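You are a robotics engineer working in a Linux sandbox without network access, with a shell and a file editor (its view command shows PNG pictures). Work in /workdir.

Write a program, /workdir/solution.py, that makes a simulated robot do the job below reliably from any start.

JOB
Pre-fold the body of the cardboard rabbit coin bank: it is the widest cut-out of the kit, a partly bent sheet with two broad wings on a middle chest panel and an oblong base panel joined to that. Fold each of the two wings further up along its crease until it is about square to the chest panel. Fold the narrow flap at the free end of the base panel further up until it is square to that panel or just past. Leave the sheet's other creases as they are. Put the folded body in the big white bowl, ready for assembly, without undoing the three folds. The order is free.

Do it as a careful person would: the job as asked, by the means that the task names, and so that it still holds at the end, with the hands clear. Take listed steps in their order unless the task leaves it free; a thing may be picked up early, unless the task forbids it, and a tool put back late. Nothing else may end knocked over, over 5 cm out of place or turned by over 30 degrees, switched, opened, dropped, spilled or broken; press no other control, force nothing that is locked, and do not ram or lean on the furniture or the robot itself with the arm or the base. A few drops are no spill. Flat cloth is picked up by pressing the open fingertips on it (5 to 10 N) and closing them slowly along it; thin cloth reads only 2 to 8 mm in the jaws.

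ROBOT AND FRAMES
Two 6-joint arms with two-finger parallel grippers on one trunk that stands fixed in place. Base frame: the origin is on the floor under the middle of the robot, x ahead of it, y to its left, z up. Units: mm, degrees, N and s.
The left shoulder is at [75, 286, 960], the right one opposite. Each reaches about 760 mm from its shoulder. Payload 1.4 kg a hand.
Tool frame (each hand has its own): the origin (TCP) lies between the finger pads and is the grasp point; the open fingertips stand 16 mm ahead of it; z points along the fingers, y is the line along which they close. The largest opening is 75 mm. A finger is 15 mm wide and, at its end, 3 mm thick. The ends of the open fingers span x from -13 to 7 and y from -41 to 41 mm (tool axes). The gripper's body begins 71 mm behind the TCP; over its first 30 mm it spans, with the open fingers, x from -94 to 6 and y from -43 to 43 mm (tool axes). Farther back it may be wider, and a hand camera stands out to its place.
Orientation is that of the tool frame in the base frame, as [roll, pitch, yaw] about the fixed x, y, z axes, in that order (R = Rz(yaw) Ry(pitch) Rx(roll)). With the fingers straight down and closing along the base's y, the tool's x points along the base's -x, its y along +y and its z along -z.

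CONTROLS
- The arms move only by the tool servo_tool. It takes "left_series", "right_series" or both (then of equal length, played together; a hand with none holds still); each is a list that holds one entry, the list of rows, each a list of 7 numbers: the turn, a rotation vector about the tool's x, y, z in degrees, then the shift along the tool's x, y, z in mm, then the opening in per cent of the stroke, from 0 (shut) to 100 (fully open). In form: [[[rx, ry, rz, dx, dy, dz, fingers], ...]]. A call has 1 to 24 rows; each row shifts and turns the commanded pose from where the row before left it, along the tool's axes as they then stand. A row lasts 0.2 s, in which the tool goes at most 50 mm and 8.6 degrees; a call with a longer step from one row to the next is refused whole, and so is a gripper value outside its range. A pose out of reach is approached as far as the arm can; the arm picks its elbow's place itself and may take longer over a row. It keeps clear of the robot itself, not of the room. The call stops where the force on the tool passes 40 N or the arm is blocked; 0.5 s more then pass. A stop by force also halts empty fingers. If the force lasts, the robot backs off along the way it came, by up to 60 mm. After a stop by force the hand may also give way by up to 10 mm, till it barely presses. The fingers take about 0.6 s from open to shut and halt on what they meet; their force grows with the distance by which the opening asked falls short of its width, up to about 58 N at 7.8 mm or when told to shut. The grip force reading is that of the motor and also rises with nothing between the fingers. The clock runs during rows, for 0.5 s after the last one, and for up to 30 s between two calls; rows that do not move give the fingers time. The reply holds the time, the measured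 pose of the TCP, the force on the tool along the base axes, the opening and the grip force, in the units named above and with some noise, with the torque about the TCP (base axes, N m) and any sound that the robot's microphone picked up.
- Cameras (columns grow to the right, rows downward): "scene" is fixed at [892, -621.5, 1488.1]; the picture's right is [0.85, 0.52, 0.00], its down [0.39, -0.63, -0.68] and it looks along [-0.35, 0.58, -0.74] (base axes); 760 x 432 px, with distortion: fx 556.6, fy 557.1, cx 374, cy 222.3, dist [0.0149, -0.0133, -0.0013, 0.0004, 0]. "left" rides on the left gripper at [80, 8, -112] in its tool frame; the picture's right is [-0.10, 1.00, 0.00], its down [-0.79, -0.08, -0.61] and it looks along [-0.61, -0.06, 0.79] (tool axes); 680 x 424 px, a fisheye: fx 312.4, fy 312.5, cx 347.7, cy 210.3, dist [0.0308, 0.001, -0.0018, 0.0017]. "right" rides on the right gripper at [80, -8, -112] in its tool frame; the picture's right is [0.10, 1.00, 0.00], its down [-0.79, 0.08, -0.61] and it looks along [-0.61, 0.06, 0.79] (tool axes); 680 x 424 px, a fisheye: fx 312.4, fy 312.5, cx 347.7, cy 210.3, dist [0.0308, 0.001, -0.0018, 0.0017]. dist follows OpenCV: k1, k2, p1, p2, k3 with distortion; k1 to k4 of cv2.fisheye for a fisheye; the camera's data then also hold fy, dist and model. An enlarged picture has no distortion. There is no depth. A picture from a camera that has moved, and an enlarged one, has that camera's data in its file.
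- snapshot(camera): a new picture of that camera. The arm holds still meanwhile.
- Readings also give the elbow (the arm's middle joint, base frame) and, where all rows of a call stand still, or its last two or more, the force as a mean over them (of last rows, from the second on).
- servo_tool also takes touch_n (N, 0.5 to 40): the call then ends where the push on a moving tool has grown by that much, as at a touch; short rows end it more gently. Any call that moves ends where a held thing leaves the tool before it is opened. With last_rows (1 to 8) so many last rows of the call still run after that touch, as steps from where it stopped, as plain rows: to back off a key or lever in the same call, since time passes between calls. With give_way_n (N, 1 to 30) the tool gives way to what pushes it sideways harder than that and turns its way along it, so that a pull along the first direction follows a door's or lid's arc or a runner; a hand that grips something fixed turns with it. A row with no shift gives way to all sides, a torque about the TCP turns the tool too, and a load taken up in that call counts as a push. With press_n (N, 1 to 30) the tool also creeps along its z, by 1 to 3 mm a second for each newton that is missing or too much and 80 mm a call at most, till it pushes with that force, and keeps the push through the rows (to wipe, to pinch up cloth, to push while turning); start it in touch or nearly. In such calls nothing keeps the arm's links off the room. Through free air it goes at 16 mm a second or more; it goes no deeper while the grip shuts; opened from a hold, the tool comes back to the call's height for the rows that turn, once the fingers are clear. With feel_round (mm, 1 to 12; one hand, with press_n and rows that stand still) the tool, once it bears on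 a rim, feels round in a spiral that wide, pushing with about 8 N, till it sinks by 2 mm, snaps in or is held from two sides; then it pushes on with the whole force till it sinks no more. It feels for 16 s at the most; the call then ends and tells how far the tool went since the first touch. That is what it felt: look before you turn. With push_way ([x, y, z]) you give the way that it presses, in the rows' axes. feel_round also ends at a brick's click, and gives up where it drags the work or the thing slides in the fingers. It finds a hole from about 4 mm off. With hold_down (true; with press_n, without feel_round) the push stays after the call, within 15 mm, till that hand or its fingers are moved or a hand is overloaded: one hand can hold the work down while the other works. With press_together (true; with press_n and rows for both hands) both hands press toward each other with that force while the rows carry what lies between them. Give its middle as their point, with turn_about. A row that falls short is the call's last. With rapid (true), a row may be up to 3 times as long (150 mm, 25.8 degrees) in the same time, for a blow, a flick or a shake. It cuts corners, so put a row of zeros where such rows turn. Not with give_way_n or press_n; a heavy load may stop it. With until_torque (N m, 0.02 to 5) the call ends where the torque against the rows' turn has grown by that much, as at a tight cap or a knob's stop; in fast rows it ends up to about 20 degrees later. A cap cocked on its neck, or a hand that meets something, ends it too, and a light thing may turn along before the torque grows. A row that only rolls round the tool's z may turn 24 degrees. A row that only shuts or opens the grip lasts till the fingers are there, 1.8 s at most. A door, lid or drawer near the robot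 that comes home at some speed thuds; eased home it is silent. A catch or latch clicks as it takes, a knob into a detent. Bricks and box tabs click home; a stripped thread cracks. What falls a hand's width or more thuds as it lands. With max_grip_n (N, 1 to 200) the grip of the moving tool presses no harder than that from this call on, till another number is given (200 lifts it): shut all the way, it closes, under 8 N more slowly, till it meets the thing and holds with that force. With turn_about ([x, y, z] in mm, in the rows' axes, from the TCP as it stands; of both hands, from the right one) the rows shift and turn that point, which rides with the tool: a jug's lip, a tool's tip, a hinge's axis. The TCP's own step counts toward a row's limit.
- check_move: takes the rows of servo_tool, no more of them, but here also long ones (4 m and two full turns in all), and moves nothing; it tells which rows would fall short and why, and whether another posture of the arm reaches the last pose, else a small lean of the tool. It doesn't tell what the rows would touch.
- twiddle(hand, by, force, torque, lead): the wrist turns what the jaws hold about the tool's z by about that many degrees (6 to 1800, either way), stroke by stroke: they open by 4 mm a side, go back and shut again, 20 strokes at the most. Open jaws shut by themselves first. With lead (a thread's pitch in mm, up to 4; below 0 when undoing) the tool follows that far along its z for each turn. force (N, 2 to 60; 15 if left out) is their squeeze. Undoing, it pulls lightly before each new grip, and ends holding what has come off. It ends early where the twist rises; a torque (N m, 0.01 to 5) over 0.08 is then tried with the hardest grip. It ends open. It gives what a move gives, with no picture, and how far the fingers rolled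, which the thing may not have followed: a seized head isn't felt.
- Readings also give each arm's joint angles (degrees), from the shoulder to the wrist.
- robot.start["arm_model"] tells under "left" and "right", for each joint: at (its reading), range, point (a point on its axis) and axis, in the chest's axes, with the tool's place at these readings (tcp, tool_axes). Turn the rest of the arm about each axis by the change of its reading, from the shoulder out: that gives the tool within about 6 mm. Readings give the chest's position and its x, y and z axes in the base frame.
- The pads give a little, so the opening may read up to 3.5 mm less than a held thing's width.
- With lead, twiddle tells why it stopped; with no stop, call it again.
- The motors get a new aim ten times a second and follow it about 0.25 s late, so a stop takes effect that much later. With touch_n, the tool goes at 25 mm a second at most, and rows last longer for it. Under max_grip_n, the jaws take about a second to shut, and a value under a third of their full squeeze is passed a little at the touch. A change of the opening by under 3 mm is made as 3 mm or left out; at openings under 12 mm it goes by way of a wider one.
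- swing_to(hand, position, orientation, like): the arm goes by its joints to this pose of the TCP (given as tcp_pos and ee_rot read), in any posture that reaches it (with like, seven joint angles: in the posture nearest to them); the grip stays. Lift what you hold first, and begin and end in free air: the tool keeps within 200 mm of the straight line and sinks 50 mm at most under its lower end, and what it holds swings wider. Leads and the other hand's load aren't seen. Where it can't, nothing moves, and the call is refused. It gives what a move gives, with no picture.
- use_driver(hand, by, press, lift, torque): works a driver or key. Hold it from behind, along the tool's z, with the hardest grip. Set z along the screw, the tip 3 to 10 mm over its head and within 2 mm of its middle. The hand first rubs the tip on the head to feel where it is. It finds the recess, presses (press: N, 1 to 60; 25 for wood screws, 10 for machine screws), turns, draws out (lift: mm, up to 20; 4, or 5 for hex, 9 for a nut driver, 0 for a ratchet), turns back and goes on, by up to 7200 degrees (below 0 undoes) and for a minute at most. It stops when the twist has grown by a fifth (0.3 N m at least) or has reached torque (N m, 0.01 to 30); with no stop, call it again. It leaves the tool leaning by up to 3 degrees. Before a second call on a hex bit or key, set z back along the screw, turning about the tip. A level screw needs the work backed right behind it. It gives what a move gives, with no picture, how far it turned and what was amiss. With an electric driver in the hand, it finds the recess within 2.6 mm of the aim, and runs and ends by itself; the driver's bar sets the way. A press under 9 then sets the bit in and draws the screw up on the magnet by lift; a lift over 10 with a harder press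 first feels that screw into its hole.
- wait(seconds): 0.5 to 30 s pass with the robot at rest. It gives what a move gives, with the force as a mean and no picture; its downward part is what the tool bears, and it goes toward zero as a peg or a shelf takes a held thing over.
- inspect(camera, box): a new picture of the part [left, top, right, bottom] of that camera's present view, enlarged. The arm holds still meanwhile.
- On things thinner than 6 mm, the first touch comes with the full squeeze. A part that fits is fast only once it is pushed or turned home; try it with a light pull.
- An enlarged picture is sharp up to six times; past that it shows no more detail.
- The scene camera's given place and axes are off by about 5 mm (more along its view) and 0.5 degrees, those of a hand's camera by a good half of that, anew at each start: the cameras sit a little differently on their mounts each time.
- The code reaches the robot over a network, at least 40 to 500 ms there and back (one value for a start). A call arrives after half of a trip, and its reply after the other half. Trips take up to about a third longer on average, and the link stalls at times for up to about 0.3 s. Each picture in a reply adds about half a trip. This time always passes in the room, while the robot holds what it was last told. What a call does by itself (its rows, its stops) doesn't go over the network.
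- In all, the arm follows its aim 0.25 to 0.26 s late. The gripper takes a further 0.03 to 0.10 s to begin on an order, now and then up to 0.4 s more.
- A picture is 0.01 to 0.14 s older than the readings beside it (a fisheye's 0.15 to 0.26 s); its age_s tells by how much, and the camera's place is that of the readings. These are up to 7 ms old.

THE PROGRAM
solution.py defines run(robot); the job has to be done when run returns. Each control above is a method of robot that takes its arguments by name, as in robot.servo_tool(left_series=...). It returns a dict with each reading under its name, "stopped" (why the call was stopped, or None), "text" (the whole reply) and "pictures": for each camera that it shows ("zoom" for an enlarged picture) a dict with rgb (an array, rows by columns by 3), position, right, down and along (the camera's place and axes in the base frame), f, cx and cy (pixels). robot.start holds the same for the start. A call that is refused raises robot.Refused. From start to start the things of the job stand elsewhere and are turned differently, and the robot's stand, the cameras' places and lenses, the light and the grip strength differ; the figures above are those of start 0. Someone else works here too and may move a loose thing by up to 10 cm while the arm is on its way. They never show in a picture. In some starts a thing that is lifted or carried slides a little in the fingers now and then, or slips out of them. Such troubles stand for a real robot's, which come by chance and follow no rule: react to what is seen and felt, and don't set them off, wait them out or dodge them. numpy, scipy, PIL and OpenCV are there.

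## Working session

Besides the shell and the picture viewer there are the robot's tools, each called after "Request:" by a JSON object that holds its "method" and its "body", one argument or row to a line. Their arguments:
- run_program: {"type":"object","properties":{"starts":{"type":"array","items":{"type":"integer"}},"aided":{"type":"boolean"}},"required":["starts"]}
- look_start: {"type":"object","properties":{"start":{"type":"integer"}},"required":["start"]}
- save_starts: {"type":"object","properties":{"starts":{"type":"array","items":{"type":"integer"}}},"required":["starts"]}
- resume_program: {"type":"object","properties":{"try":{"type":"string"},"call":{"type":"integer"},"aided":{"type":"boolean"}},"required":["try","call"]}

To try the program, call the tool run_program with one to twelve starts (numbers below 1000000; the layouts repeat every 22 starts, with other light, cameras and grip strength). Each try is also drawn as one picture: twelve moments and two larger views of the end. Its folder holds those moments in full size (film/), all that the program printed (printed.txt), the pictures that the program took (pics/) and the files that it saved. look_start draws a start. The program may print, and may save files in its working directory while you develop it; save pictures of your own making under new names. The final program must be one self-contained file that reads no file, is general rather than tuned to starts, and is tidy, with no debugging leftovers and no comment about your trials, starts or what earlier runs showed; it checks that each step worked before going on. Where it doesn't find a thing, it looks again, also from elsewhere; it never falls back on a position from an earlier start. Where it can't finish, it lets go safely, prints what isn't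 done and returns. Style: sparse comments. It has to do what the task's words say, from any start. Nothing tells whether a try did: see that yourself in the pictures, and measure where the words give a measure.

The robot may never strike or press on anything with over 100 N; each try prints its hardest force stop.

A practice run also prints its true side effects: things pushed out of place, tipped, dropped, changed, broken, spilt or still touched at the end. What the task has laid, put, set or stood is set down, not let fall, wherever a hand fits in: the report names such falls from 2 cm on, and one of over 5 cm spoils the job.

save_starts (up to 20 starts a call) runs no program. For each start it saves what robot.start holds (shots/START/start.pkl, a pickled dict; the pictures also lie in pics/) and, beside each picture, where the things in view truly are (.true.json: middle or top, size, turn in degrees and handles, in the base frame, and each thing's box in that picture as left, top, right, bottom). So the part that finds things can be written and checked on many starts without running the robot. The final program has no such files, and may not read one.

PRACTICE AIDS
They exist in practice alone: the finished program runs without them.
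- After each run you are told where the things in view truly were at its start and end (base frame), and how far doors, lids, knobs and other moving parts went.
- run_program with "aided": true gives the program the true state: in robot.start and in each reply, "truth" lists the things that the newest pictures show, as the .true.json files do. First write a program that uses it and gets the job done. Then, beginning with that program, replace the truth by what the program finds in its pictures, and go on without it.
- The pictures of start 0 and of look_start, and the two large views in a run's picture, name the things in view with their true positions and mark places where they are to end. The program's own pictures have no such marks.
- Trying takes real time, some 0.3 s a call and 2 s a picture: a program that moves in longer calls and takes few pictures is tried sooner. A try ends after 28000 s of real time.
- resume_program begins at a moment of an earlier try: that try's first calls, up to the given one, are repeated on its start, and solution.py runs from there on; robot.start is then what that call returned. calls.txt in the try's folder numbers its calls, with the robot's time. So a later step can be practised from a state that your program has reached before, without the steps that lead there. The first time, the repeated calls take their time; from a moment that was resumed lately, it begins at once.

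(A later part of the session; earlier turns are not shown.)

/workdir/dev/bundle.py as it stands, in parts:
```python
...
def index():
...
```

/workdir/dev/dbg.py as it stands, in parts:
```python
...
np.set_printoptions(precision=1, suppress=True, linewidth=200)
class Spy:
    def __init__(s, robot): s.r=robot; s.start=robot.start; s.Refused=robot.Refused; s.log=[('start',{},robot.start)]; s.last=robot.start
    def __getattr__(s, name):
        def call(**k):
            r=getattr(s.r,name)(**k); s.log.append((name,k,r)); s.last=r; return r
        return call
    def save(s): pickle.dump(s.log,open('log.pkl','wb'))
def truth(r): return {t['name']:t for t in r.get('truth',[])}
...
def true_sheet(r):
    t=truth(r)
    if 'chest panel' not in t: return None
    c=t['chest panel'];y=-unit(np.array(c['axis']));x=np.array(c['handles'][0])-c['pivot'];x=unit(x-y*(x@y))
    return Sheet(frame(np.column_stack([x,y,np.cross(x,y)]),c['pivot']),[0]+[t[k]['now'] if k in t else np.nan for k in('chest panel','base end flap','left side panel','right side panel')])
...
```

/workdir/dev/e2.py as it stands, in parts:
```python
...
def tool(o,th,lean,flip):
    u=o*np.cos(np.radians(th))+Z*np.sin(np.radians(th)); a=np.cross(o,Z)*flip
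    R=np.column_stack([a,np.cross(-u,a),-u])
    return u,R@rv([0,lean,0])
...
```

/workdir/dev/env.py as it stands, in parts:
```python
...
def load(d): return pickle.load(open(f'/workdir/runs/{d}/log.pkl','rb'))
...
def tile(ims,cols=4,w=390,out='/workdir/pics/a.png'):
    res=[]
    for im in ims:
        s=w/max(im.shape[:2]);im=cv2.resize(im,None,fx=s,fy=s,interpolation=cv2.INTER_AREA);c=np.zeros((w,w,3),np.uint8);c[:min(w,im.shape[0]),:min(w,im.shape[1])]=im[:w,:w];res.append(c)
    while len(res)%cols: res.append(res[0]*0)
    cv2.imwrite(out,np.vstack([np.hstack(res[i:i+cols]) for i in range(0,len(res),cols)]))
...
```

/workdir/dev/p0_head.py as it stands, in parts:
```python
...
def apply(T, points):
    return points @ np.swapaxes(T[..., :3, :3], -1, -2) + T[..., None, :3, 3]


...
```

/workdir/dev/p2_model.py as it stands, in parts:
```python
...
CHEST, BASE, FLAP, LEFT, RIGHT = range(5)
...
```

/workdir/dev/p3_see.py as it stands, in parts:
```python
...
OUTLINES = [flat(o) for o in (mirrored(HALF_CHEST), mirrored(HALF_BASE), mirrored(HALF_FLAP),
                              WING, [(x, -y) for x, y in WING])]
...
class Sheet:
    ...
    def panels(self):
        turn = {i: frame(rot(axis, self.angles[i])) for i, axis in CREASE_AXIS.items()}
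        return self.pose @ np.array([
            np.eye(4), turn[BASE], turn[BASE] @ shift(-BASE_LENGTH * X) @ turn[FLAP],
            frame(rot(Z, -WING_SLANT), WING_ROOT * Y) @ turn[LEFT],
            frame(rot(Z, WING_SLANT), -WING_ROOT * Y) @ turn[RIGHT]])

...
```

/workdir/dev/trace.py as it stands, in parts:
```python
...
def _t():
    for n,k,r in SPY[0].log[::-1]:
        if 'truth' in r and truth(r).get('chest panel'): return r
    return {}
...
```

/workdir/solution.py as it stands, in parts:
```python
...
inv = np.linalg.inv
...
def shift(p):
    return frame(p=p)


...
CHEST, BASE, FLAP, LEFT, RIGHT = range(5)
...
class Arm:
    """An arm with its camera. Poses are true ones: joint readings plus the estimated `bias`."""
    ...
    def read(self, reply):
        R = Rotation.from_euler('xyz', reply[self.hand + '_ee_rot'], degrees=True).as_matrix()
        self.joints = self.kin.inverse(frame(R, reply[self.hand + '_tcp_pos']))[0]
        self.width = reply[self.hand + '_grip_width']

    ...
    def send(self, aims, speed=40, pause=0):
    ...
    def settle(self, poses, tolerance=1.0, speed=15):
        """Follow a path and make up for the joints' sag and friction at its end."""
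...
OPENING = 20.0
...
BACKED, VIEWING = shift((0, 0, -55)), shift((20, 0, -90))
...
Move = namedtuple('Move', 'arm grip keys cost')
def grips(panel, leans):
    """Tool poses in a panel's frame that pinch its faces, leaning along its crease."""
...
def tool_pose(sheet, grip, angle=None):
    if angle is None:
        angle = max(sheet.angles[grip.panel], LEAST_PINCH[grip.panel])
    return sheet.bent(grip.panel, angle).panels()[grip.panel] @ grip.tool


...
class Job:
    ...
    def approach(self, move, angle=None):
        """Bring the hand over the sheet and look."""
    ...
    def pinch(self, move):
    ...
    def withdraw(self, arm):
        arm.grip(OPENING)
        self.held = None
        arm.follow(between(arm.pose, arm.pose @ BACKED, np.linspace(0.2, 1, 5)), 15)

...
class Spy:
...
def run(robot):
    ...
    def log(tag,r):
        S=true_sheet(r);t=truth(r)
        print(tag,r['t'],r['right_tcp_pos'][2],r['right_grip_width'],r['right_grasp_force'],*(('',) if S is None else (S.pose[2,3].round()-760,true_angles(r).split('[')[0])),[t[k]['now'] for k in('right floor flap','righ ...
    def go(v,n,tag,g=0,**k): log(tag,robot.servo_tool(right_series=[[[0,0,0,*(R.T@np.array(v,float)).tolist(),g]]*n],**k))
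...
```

```bash
cd /workdir/dev; python3 - <<'EOF'
s=open('dbg.py').read()
s=s.replace('''class Spy:
    def __init__(s, robot): s.r=robot; s.start=robot.start; s.Refused=robot.Refused; s.log=[('start',{},robot.start)]; s.last=robot.start
    def __getattr__(s, name):
        def call(**k):
            r=getattr(s.r,name)(**k); s.log.append((name,k,r)); s.last=r; return r
''','''RESUME=None
class Spy:
    def __init__(s, robot):
        s.old=pickle.load(open(f'/workdir/runs/{RESUME[0]}/log.pkl','rb'))[:RESUME[1]+1] if RESUME else [('start',{},robot.start)]
        s.r=robot; s.start=s.last=s.old[0][2]; s.Refused=robot.Refused; s.log=s.old[:1]
    def __getattr__(s, name):
        def call(**k):
            if len(s.log)<len(s.old):
                assert s.old[len(s.log)][0]==name,(len(s.log),name)
                r=s.old[len(s.log)][2]
            else: r=getattr(s.r,name)(**k)
            s.log.append((name,k,r)); s.last=r; return r
''')
open('dbg.py','w').write(s)
EOF
cat > e5.py <<'EOF'
RESUME=('009_start11',117)
def sub():
    t=truth(_t());return ' '.join('%s%.1f'%(k[0]+k.split()[1][0],t[k]['now']) for k in t if k.split()[0] in('left','right') and k.split()[1] in('side','floor','rear','top') and 'now' in t[k] and k.split()[0]==SIDE[0])
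SIDE=['right']
def experiment(s,move):
    arm=move.arm
    for panel,lean,flip,dx,dy,force in TESTS:
        SIDE[0]='right' if panel==RIGHT else 'left'
        g=[g for g in grips(panel,(lean,)) if np.sign(g.tool[2,1])==flip][0]
        g=g._replace(tool=shift((dx,dy*(-1 if panel==RIGHT else 1),0))@g.tool)
        p=tool_pose(s.sheet,g);m=Move(arm,g,inv(s.sheet.pose)@np.array([p@BACKED,p]),0)
        s.robot.servo_tool(right_series=[[[0]*6+[OPENING/.75]]],max_grip_n=force)
        s.approach(m);a=sub();s.pinch(m);b=sub();p=arm.pose
        arm.settle([shift(z*Z)@p for z in (3,6)]);c=sub();arm.send([],pause=10);d=sub();f=SPY[0].last['right_grasp_force']
        arm.settle([shift(z*Z)@p for z in (3,0)]);s.withdraw(arm)
        print('T',panel,lean,flip,dx,dy,force,f,'|',a,'|',b,'|',c,'|',d,'|',sub())
    s.delivered=True
Job.deliver=experiment
TESTS=[(RIGHT,-55,1,0,0,200),(RIGHT,-55,1,0,-4,200),(RIGHT,-55,1,0,-8,200),(RIGHT,-55,1,0,0,200),(RIGHT,-55,1,-8,-4,200),(RIGHT,-40,1,0,0,200),(RIGHT,-55,1,0,0,8),(RIGHT,-55,1,0,2,200)]
EOF
cat p[0-9]_*.py dbg.py trace.py e5.py > ../solution.py
```

```text
(no output)
```

Request:
{"method": "resume_program", "body": {
  "try": "009_start11",
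  "call": 117,
  "aided": true
}}

```text
start 11: the program ran to its end; ended at 439 s after 167 calls; force stops 0; side effects: none; picture: runs/013_start11/film.png
truly, at the start (base frame, mm): base end flap middle [476.0, -100.0, 772.0], turned to 45.0 degrees (shut 0.0, open 98.0); left side panel middle [563.0, -61.0, 777.0], turned to 44.9 degrees (shut 0.0, open 82.0); right side panel middle [563.0, -139.0, 777.0], turned to 45.0 degrees (shut 0.0, open 82.0); cardboard body sheet middle [503.0, -100.0, 764.0], turned -90.0 degrees; sponge bowl middle [730.0, -200.0, 794.0], turned -90.0 degrees; right base tab middle [505.0, -137.0, 764.0], turned to 5.0 degrees (shut 0.0, open 109.0); right floor flap middle [534.0, -152.0, 780.0], turned to 2.0 degrees (shut 0.0, open 109.0); right rear flap middle [562.0, -163.0, 799.0], turned to 2.0 degrees (shut 0.0, open 94.0); left floor flap middle [534.0, -49.0, 780.0], turned to 3.0 degrees (shut 0.0, open 109.0); left rear flap middle [562.0, -37.0, 799.0], turned to -0.0 degrees (shut 0.0, open 94.0); chest panel middle [553.0, -100.0, 761.0], turned to 7.9 degrees (shut 0.0, open 99.0); right top flap middle [587.0, -145.0, 790.0], turned to -0.0 degrees (shut 0.0, open 85.0); left top flap middle [587.0, -55.0, 790.0], turned to -0.0 degrees (shut 0.0, open 85.0); left neck tab middle [591.0, -82.0, 766.0], turned to -0.0 degrees (shut 0.0, open 75.0); rump panel middle [600.0, -355.0, 769.0], turned to 33.0 degrees (shut 0.0, open 29.0)
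truly, at the end (base frame, mm): base end flap middle [341.0, 18.0, 772.0], turned to 95.8 degrees (shut 0.0, open 98.0); left side panel middle [399.0, 76.0, 784.0], turned to 85.8 degrees (shut 0.0, open 82.0); right side panel middle [427.0, 26.0, 782.0], turned to 69.4 degrees (shut 0.0, open 82.0); cardboard body sheet middle [362.0, 28.0, 764.0], turned -63.0 degrees; sponge bowl middle [730.0, -200.0, 794.0], turned -90.0 degrees; right floor flap middle [406.0, 3.0, 787.0], turned to 0.7 degrees (shut 0.0, open 109.0); right rear flap middle [429.0, 12.0, 812.0], turned to 0.1 degrees (shut 0.0, open 94.0); right base tab middle [380.0, -4.0, 764.0], turned to 5.0 degrees (shut 0.0, open 109.0); right top flap middle [447.0, 36.0, 799.0], turned to -0.0 degrees (shut 0.0, open 85.0); right slit lip middle [395.0, 32.0, 761.0], turned to 0.0 degrees (shut 0.0, open 92.0); chest panel middle [406.0, 50.0, 761.0], turned to 6.8 degrees (shut 0.0, open 99.0); left rear flap middle [391.0, 77.0, 815.0], turned to -0.0 degrees (shut 0.0, open 94.0); left slit lip middle [385.0, 52.0, 761.0], turned to 0.0 degrees (shut 0.0, open 92.0); left floor flap middle [369.0, 71.0, 788.0], turned to 4.6 degrees (shut 0.0, open 109.0); right neck tab middle [446.0, 53.0, 767.0], turned to -0.0 degrees (shut 0.0, open 75.0); left top flap middle [421.0, 80.0, 802.0], turned to -0.0 degrees (shut 0.0, open 85.0)
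truly, parts that move: base end flap turns from 0 (shut) to 98 (open) degrees: 45 at the start, 45 to 102 on the way, 95.8 at the end; left side panel turns from 0 (shut) to 82 (open) degrees: 44.9 at the start, 44 to 94.1 on the way, 85.8 at the end; right side panel turns from 0 (shut) to 82 (open) degrees: 45 at the start, 43.5 to 94.4 on the way, 69.4 at the end; right base tab turns from 0 (shut) to 109 (open) degrees: 5 at the start, 5 to 5 on the way, 5 at the end; right floor flap turns from 0 (shut) to 109 (open) degrees: 2 at the start, -19.4 to 6 on the way, 0.7 at the end; right rear flap turns from 0 (shut) to 94 (open) degrees: 2 at the start, 0 to 2 on the way, 0.1 at the end; left floor flap turns from 0 (shut) to 109 (open) degrees: 3 at the start, -0.7 to 4.6 on the way, 4.6 at the end; left rear flap turns from 0 (shut) to 94 (open) degrees: -0 at the start, -0 to 3.1 on the way, -0 at the end
T 4 -55 1 0 0 200 55.3 | rs87.2 rf-0.4 rr2.0 rt0.1 | rs87.0 rr0.2 rf-7.0 rt0.1 | rs82.2 rr0.1 rf-6.7 rt0.0 | rs82.1 rr0.0 rf-6.2 rt0.0 | rs82.8 rf-17.9 rr0.2 rt0.0
T 4 -55 1 0 -4 200 55.2 | rs82.8 rf-17.9 rr0.2 rt0.0 | rs82.6 rr0.1 rf-6.8 rt0.0 | rs76.4 rr0.1 rf-6.7 rt0.0 | rs76.4 rr0.1 rf-6.7 rt0.0 | rs79.6 rf-19.4 rr0.2 rt-0.0
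T 4 -55 1 0 -8 200 55.1 | rs79.6 rf-19.4 rr0.2 rt-0.0 | rs79.7 rf-5.6 rr0.4 rt-0.0 | rs74.1 rf-5.3 rr0.8 rt-0.0 | rs74.2 rf-5.3 rr0.8 rt-0.0 | rs74.9 rf-14.0 rr0.9 rt-0.0
T 4 -55 1 0 0 200 55.0 | rs74.9 rf-14.0 rr0.9 rt-0.0 | rs74.8 rr0.1 rf-5.0 rt-0.0 | rs69.9 rr0.1 rf-4.9 rt-0.0 | rs69.8 rr0.1 rf-4.8 rt-0.0 | rs72.4 rf-9.1 rr0.2 rt-0.0
T 4 -55 1 -8 -4 200 55.1 | rs72.4 rf-9.1 rr0.2 rt-0.0 | rs71.8 rf-2.7 rr0.4 rt-0.0 | rs65.7 rf2.4 rr0.8 rt-0.0 | rs65.8 rf2.5 rr1.0 rt-0.0 | rs68.1 rf6.0 rr1.1 rt-0.0
T 4 -40 1 0 0 200 55.6 | rs68.1 rf6.0 rr1.1 rt-0.0 | rs69.5 rr0.5 rf3.8 rt-0.0 | rs69.3 rr0.3 rf2.8 rt-0.0 | rs69.1 rr0.2 rf2.3 rt-0.0 | rs70.4 rr0.3 rf0.8 rt-0.0
T 4 -55 1 0 0 8 36.3 | rs70.4 rf0.8 rr0.3 rt-0.0 | rs69.8 rr0.1 rf1.4 rt-0.0 | rs69.4 rr0.0 rf1.3 rt-0.0 | rs69.2 rr0.0 rf1.2 rt-0.0 | rs69.1 rr0.1 rf1.2 rt-0.0
T 4 -55 1 0 2 200 55.0 | rs69.1 rf1.2 rr0.1 rt-0.0 | rs69.3 rr0.0 rf1.0 rt-0.0 | rs69.1 rr0.0 rf1.0 rt-0.0 | rs69.0 rr0.0 rf1.1 rt-0.0 | rs69.4 rf0.7 rr0.1 rt-0.0
END #284 t 438.8 cpu 12  | true [384.  39.   1.] [-0.  -0.  26.8] F95.8 L85.8 R69.4 C6.8
```

```bash
cd /workdir/dev; python3 - <<'EOF'
s=open('e5.py').read()
s=s.replace("s.robot.servo_tool(right_series=[[[0]*6+[OPENING/.75]]],max_grip_n=force)","SHUT[0]=force if force<2 else 0;s.robot.servo_tool(right_series=[[[0]*6+[OPENING/.75]]],max_grip_n=force if force>=2 else 200)")
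s=s.replace("f=SPY[0].last['right_grasp_force']","f=SPY[0].last['right_grasp_force'],SPY[0].last['right_grip_width']")
s=s[:s.index('TESTS=[')]+'''SHUT=[0];_g=Arm.grip
Arm.grip=lambda s,o:_g(s,o or SHUT[0])
TESTS=[(RIGHT,-55,1,0,0,f) for f in (0.9,0.5,0.1)]+[(RIGHT,-55,1,0,-3,0.3),(RIGHT,-55,1,0,3,0.3),(RIGHT,-55,1,0,0,4),(RIGHT,-55,1,0,-3,4),(RIGHT,-55,1,10,-7,200),(RIGHT,-55,1,0,0,200)]
'''
open('e5.py','w').write(s)
EOF
cat p[0-9]_*.py dbg.py trace.py e5.py > ../solution.py
```

```text
(no output)
```

Request:
{"method": "resume_program", "body": {
  "try": "009_start11",
  "call": 117,
  "aided": true
}}

```text
start 11: the program ran to its end; ended at 483 s after 201 calls; force stops 0; side effects: none; picture: runs/014_start11/film.png
truly, at the start (base frame, mm): base end flap middle [476.0, -100.0, 772.0], turned to 45.0 degrees (shut 0.0, open 98.0); left side panel middle [563.0, -61.0, 777.0], turned to 44.9 degrees (shut 0.0, open 82.0); right side panel middle [563.0, -139.0, 777.0], turned to 45.0 degrees (shut 0.0, open 82.0); cardboard body sheet middle [503.0, -100.0, 764.0], turned -90.0 degrees; sponge bowl middle [730.0, -200.0, 794.0], turned -90.0 degrees; right base tab middle [505.0, -137.0, 764.0], turned to 5.0 degrees (shut 0.0, open 109.0); right floor flap middle [534.0, -152.0, 780.0], turned to 2.0 degrees (shut 0.0, open 109.0); right rear flap middle [562.0, -163.0, 799.0], turned to 2.0 degrees (shut 0.0, open 94.0); left floor flap middle [534.0, -49.0, 780.0], turned to 3.0 degrees (shut 0.0, open 109.0); left rear flap middle [562.0, -37.0, 799.0], turned to -0.0 degrees (shut 0.0, open 94.0); chest panel middle [553.0, -100.0, 761.0], turned to 7.9 degrees (shut 0.0, open 99.0); right top flap middle [587.0, -145.0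, 790.0], turned to -0.0 degrees (shut 0.0, open 85.0); left top flap middle [587.0, -55.0, 790.0], turned to -0.0 degrees (shut 0.0, open 85.0); left neck tab middle [591.0, -82.0, 766.0], turned to -0.0 degrees (shut 0.0, open 75.0); rump panel middle [600.0, -355.0, 769.0], turned to 33.0 degrees (shut 0.0, open 29.0)
truly, at the end (base frame, mm): base end flap middle [344.0, 16.0, 772.0], turned to 95.8 degrees (shut 0.0, open 98.0); left side panel middle [398.0, 78.0, 784.0], turned to 85.8 degrees (shut 0.0, open 82.0); right side panel middle [425.0, 33.0, 783.0], turned to 80.8 degrees (shut 0.0, open 82.0); cardboard body sheet middle [364.0, 28.0, 764.0], turned -59.0 degrees; sponge bowl middle [730.0, -200.0, 794.0], turned -90.0 degrees; right rear flap middle [424.0, 24.0, 814.0], turned to 0.2 degrees (shut 0.0, open 94.0); right floor flap middle [406.0, 9.0, 788.0], turned to -14.1 degrees (shut 0.0, open 109.0); right base tab middle [384.0, -3.0, 764.0], turned to 5.0 degrees (shut 0.0, open 109.0); right top flap middle [442.0, 47.0, 802.0], turned to 0.0 degrees (shut 0.0, open 85.0); right slit lip middle [396.0, 35.0, 761.0], turned to 0.0 degrees (shut 0.0, open 92.0); left rear flap middle [390.0, 78.0, 815.0], turned to -0.0 degrees (shut 0.0, open 94.0); left floor flap middle [368.0, 71.0, 788.0], turned to 4.6 degrees (shut 0.0, open 109.0); left slit lip middle [385.0, 54.0, 761.0], turned to 0.0 degrees (shut 0.0, open 92.0); chest panel middle [406.0, 53.0, 761.0], turned to 6.9 degrees (shut 0.0, open 99.0); left top flap middle [419.0, 84.0, 802.0], turned to -0.0 degrees (shut 0.0, open 85.0); right neck tab middle [445.0, 60.0, 768.0], turned to -0.0 degrees (shut 0.0, open 75.0)
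truly, parts that move: base end flap turns from 0 (shut) to 98 (open) degrees: 45 at the start, 45 to 96.3 on the way, 95.8 at the end; left side panel turns from 0 (shut) to 82 (open) degrees: 44.9 at the start, 44.9 to 87.6 on the way, 85.8 at the end; right side panel turns from 0 (shut) to 82 (open) degrees: 45 at the start, 45 to 87.4 on the way, 80.8 at the end; right base tab turns from 0 (shut) to 109 (open) degrees: 5 at the start, 5 to 5 on the way, 5 at the end; right floor flap turns from 0 (shut) to 109 (open) degrees: 2 at the start, -14.1 to 2 on the way, -14.1 at the end; right rear flap turns from 0 (shut) to 94 (open) degrees: 2 at the start, -0.1 to 2 on the way, 0.2 at the end; left floor flap turns from 0 (shut) to 109 (open) degrees: 3 at the start, 3 to 4.6 on the way, 4.6 at the end; left rear flap turns from 0 (shut) to 94 (open) degrees: -0 at the start, -0 to 0.4 on the way, -0 at the end
T 4 -55 1 0 0 0.9 (54.9, 0.7) | rs87.2 rf-0.4 rr2.0 rt0.1 | rs86.7 rr0.3 rf-0.4 rt0.1 | rs86.3 rr0.1 rf-0.4 rt0.0 | rs85.9 rr0.0 rf-0.4 rt0.0 | rs86.9 rf-0.4 rr0.1 rt0.0
T 4 -55 1 0 0 0.5 (55.0, 0.7) | rs86.9 rf-0.4 rr0.1 rt0.0 | rs86.9 rr0.0 rf-0.4 rt0.0 | rs86.1 rr0.0 rf-0.4 rt0.0 | rs85.6 rr0.0 rf-0.3 rt0.0 | rs87.1 rr0.1 rf-0.3 rt0.0
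T 4 -55 1 0 0 0.1 (54.9, 0.7) | rs87.1 rf-0.3 rr0.1 rt0.0 | rs87.0 rr0.0 rf-0.4 rt-0.0 | rs85.7 rr0.0 rf-0.3 rt-0.0 | rs85.4 rr0.0 rf-0.3 rt-0.0 | rs87.2 rr0.1 rf-0.3 rt-0.0
T 4 -55 1 0 -3 0.3 (54.7, 0.7) | rs87.2 rf-0.3 rr0.1 rt-0.0 | rs87.2 rr-0.0 rf-0.3 rt-0.0 | rs86.4 rr0.0 rf-0.4 rt-0.0 | rs85.9 rr0.0 rf-0.3 rt-0.0 | rs87.2 rr0.1 rf-0.3 rt-0.0
T 4 -55 1 0 3 0.3 (55.1, 0.7) | rs87.2 rf-0.3 rr0.1 rt-0.0 | rs87.0 rr0.1 rf-0.4 rt-0.0 | rs86.7 rr0.1 rf-0.4 rt-0.0 | rs86.2 rr0.1 rf-0.4 rt-0.0 | rs87.0 rr0.2 rf-0.4 rt-0.0
T 4 -55 1 0 0 4 (32.9, 0.7) | rs87.0 rf-0.4 rr0.2 rt-0.0 | rs87.2 rr-0.1 rf-0.4 rt-0.0 | rs86.9 rr-0.0 rf-0.4 rt-0.0 | rs86.3 rr0.0 rf-0.4 rt-0.0 | rs86.4 rr0.1 rf-0.4 rt-0.0
T 4 -55 1 0 -3 4 (51.6, 0.7) | rs86.4 rf-0.4 rr0.1 rt-0.0 | rs86.2 rr-0.1 rf-0.4 rt-0.0 | rs85.5 rr0.0 rf-0.3 rt-0.0 | rs85.1 rr0.0 rf-0.3 rt-0.0 | rs85.7 rf-0.3 rr0.1 rt-0.0
T 4 -55 1 10 -7 200 (55.4, 0.7) | rs85.7 rf-0.3 rr0.1 rt-0.0 | rs85.7 rr0.2 rf-0.3 rt0.1 | rs85.1 rr0.5 rf-0.3 rt0.1 | rs84.8 rr0.6 rf-0.3 rt0.1 | rs85.7 rr0.7 rf-0.3 rt0.0
T 4 -55 1 0 0 200 (54.8, 0.7) | rs85.7 rf-0.3 rr0.7 rt0.0 | rs85.4 rr0.1 rf-6.8 rt0.0 | rs81.2 rr0.0 rf-6.1 rt0.0 | rs81.1 rr0.0 rf-6.0 rt0.0 | rs80.8 rr0.2 rf-14.1 rt0.0
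END #318 t 482.6 cpu 13  | true [385.  41.   1.] [-0.  -0.  30.7] F95.8 L85.8 R80.8 C6.9 [right floor flap -14.1]
```

```bash
cd /workdir/dev; cat > w1.py <<'EOF'
exec(open('env.py').read())
L=load('009_start11');r=L[3][2];t=truth(r);S=true_sheet(r);W=inv(S.panels()[RIGHT]);cre=[]
for k in('right floor flap','right rear flap','right top flap'):
    p=apply(W,np.array([t[k]['pivot']],float))[0]*(1,-1,1);a=(W[:3,:3]@t[k]['axis'])*(1,-1,1);print(k,p,a.round(2));cre.append((p,a))
ims=[]
for lean,sg in itertools.product((0,15,30,-15,-30,-40,-48,-55),(1,-1)):
    im=np.full((390,390,3),255,np.uint8);P=lambda q:np.round(np.c_[110+q[:,0]*3.3,370-q[:,1]*3.3]).astype(np.int32)
    cv2.polylines(im,[P(OUTLINES[LEFT])],True,(0,0,0),2)
    for p,a in cre: cv2.polylines(im,[P(np.array([p-a*28,p+a*28]))],False,(200,120,0),1)
    g=[g for g in grips(LEFT,(lean,)) if np.sign(g.tool[2,1])==sg][0]
    f=np.array([(6,0,-57),(6,0,16),(-5,0,16),(-31,0,-18),(-70,0,-57)],float)
    cv2.polylines(im,[P(apply(g.tool,f))],False,(0,0,255),1);cv2.polylines(im,[P(apply(g.tool,np.array([(6,0,-14),(-28,0,-14.)])))],False,(0,160,0),1)
    cv2.putText(im,'%d %d'%(lean,sg),(5,25),0,.9,(0,0,0),2);ims.append(im)
tile(ims,8,195)
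EOF
python3 w1.py; python3 - <<'EOF'
import pickle,cv2,numpy as np
L=pickle.load(open('/workdir/runs/009_start11/log.pkl','rb'))
a=cv2.imread('/workdir/pics/a.png')
ims=[cv2.resize(L[i][2]['pictures']['zoom']['rgb'][...,::-1],(520,520)) for i in (22,133,137)]
cv2.imwrite('/workdir/pics/a.png',np.vstack([a,np.hstack(ims)]))
EOF
```

```text
right floor flap [ 5.7 25.8 -0.3] [-0.1 -1.   0. ]
right rear flap [22.4 49.7 -0.2] [-1.   0.2  0. ]
right top flap [51.7 35.8 -0.4] [-0.8  0.6 -0. ]
```

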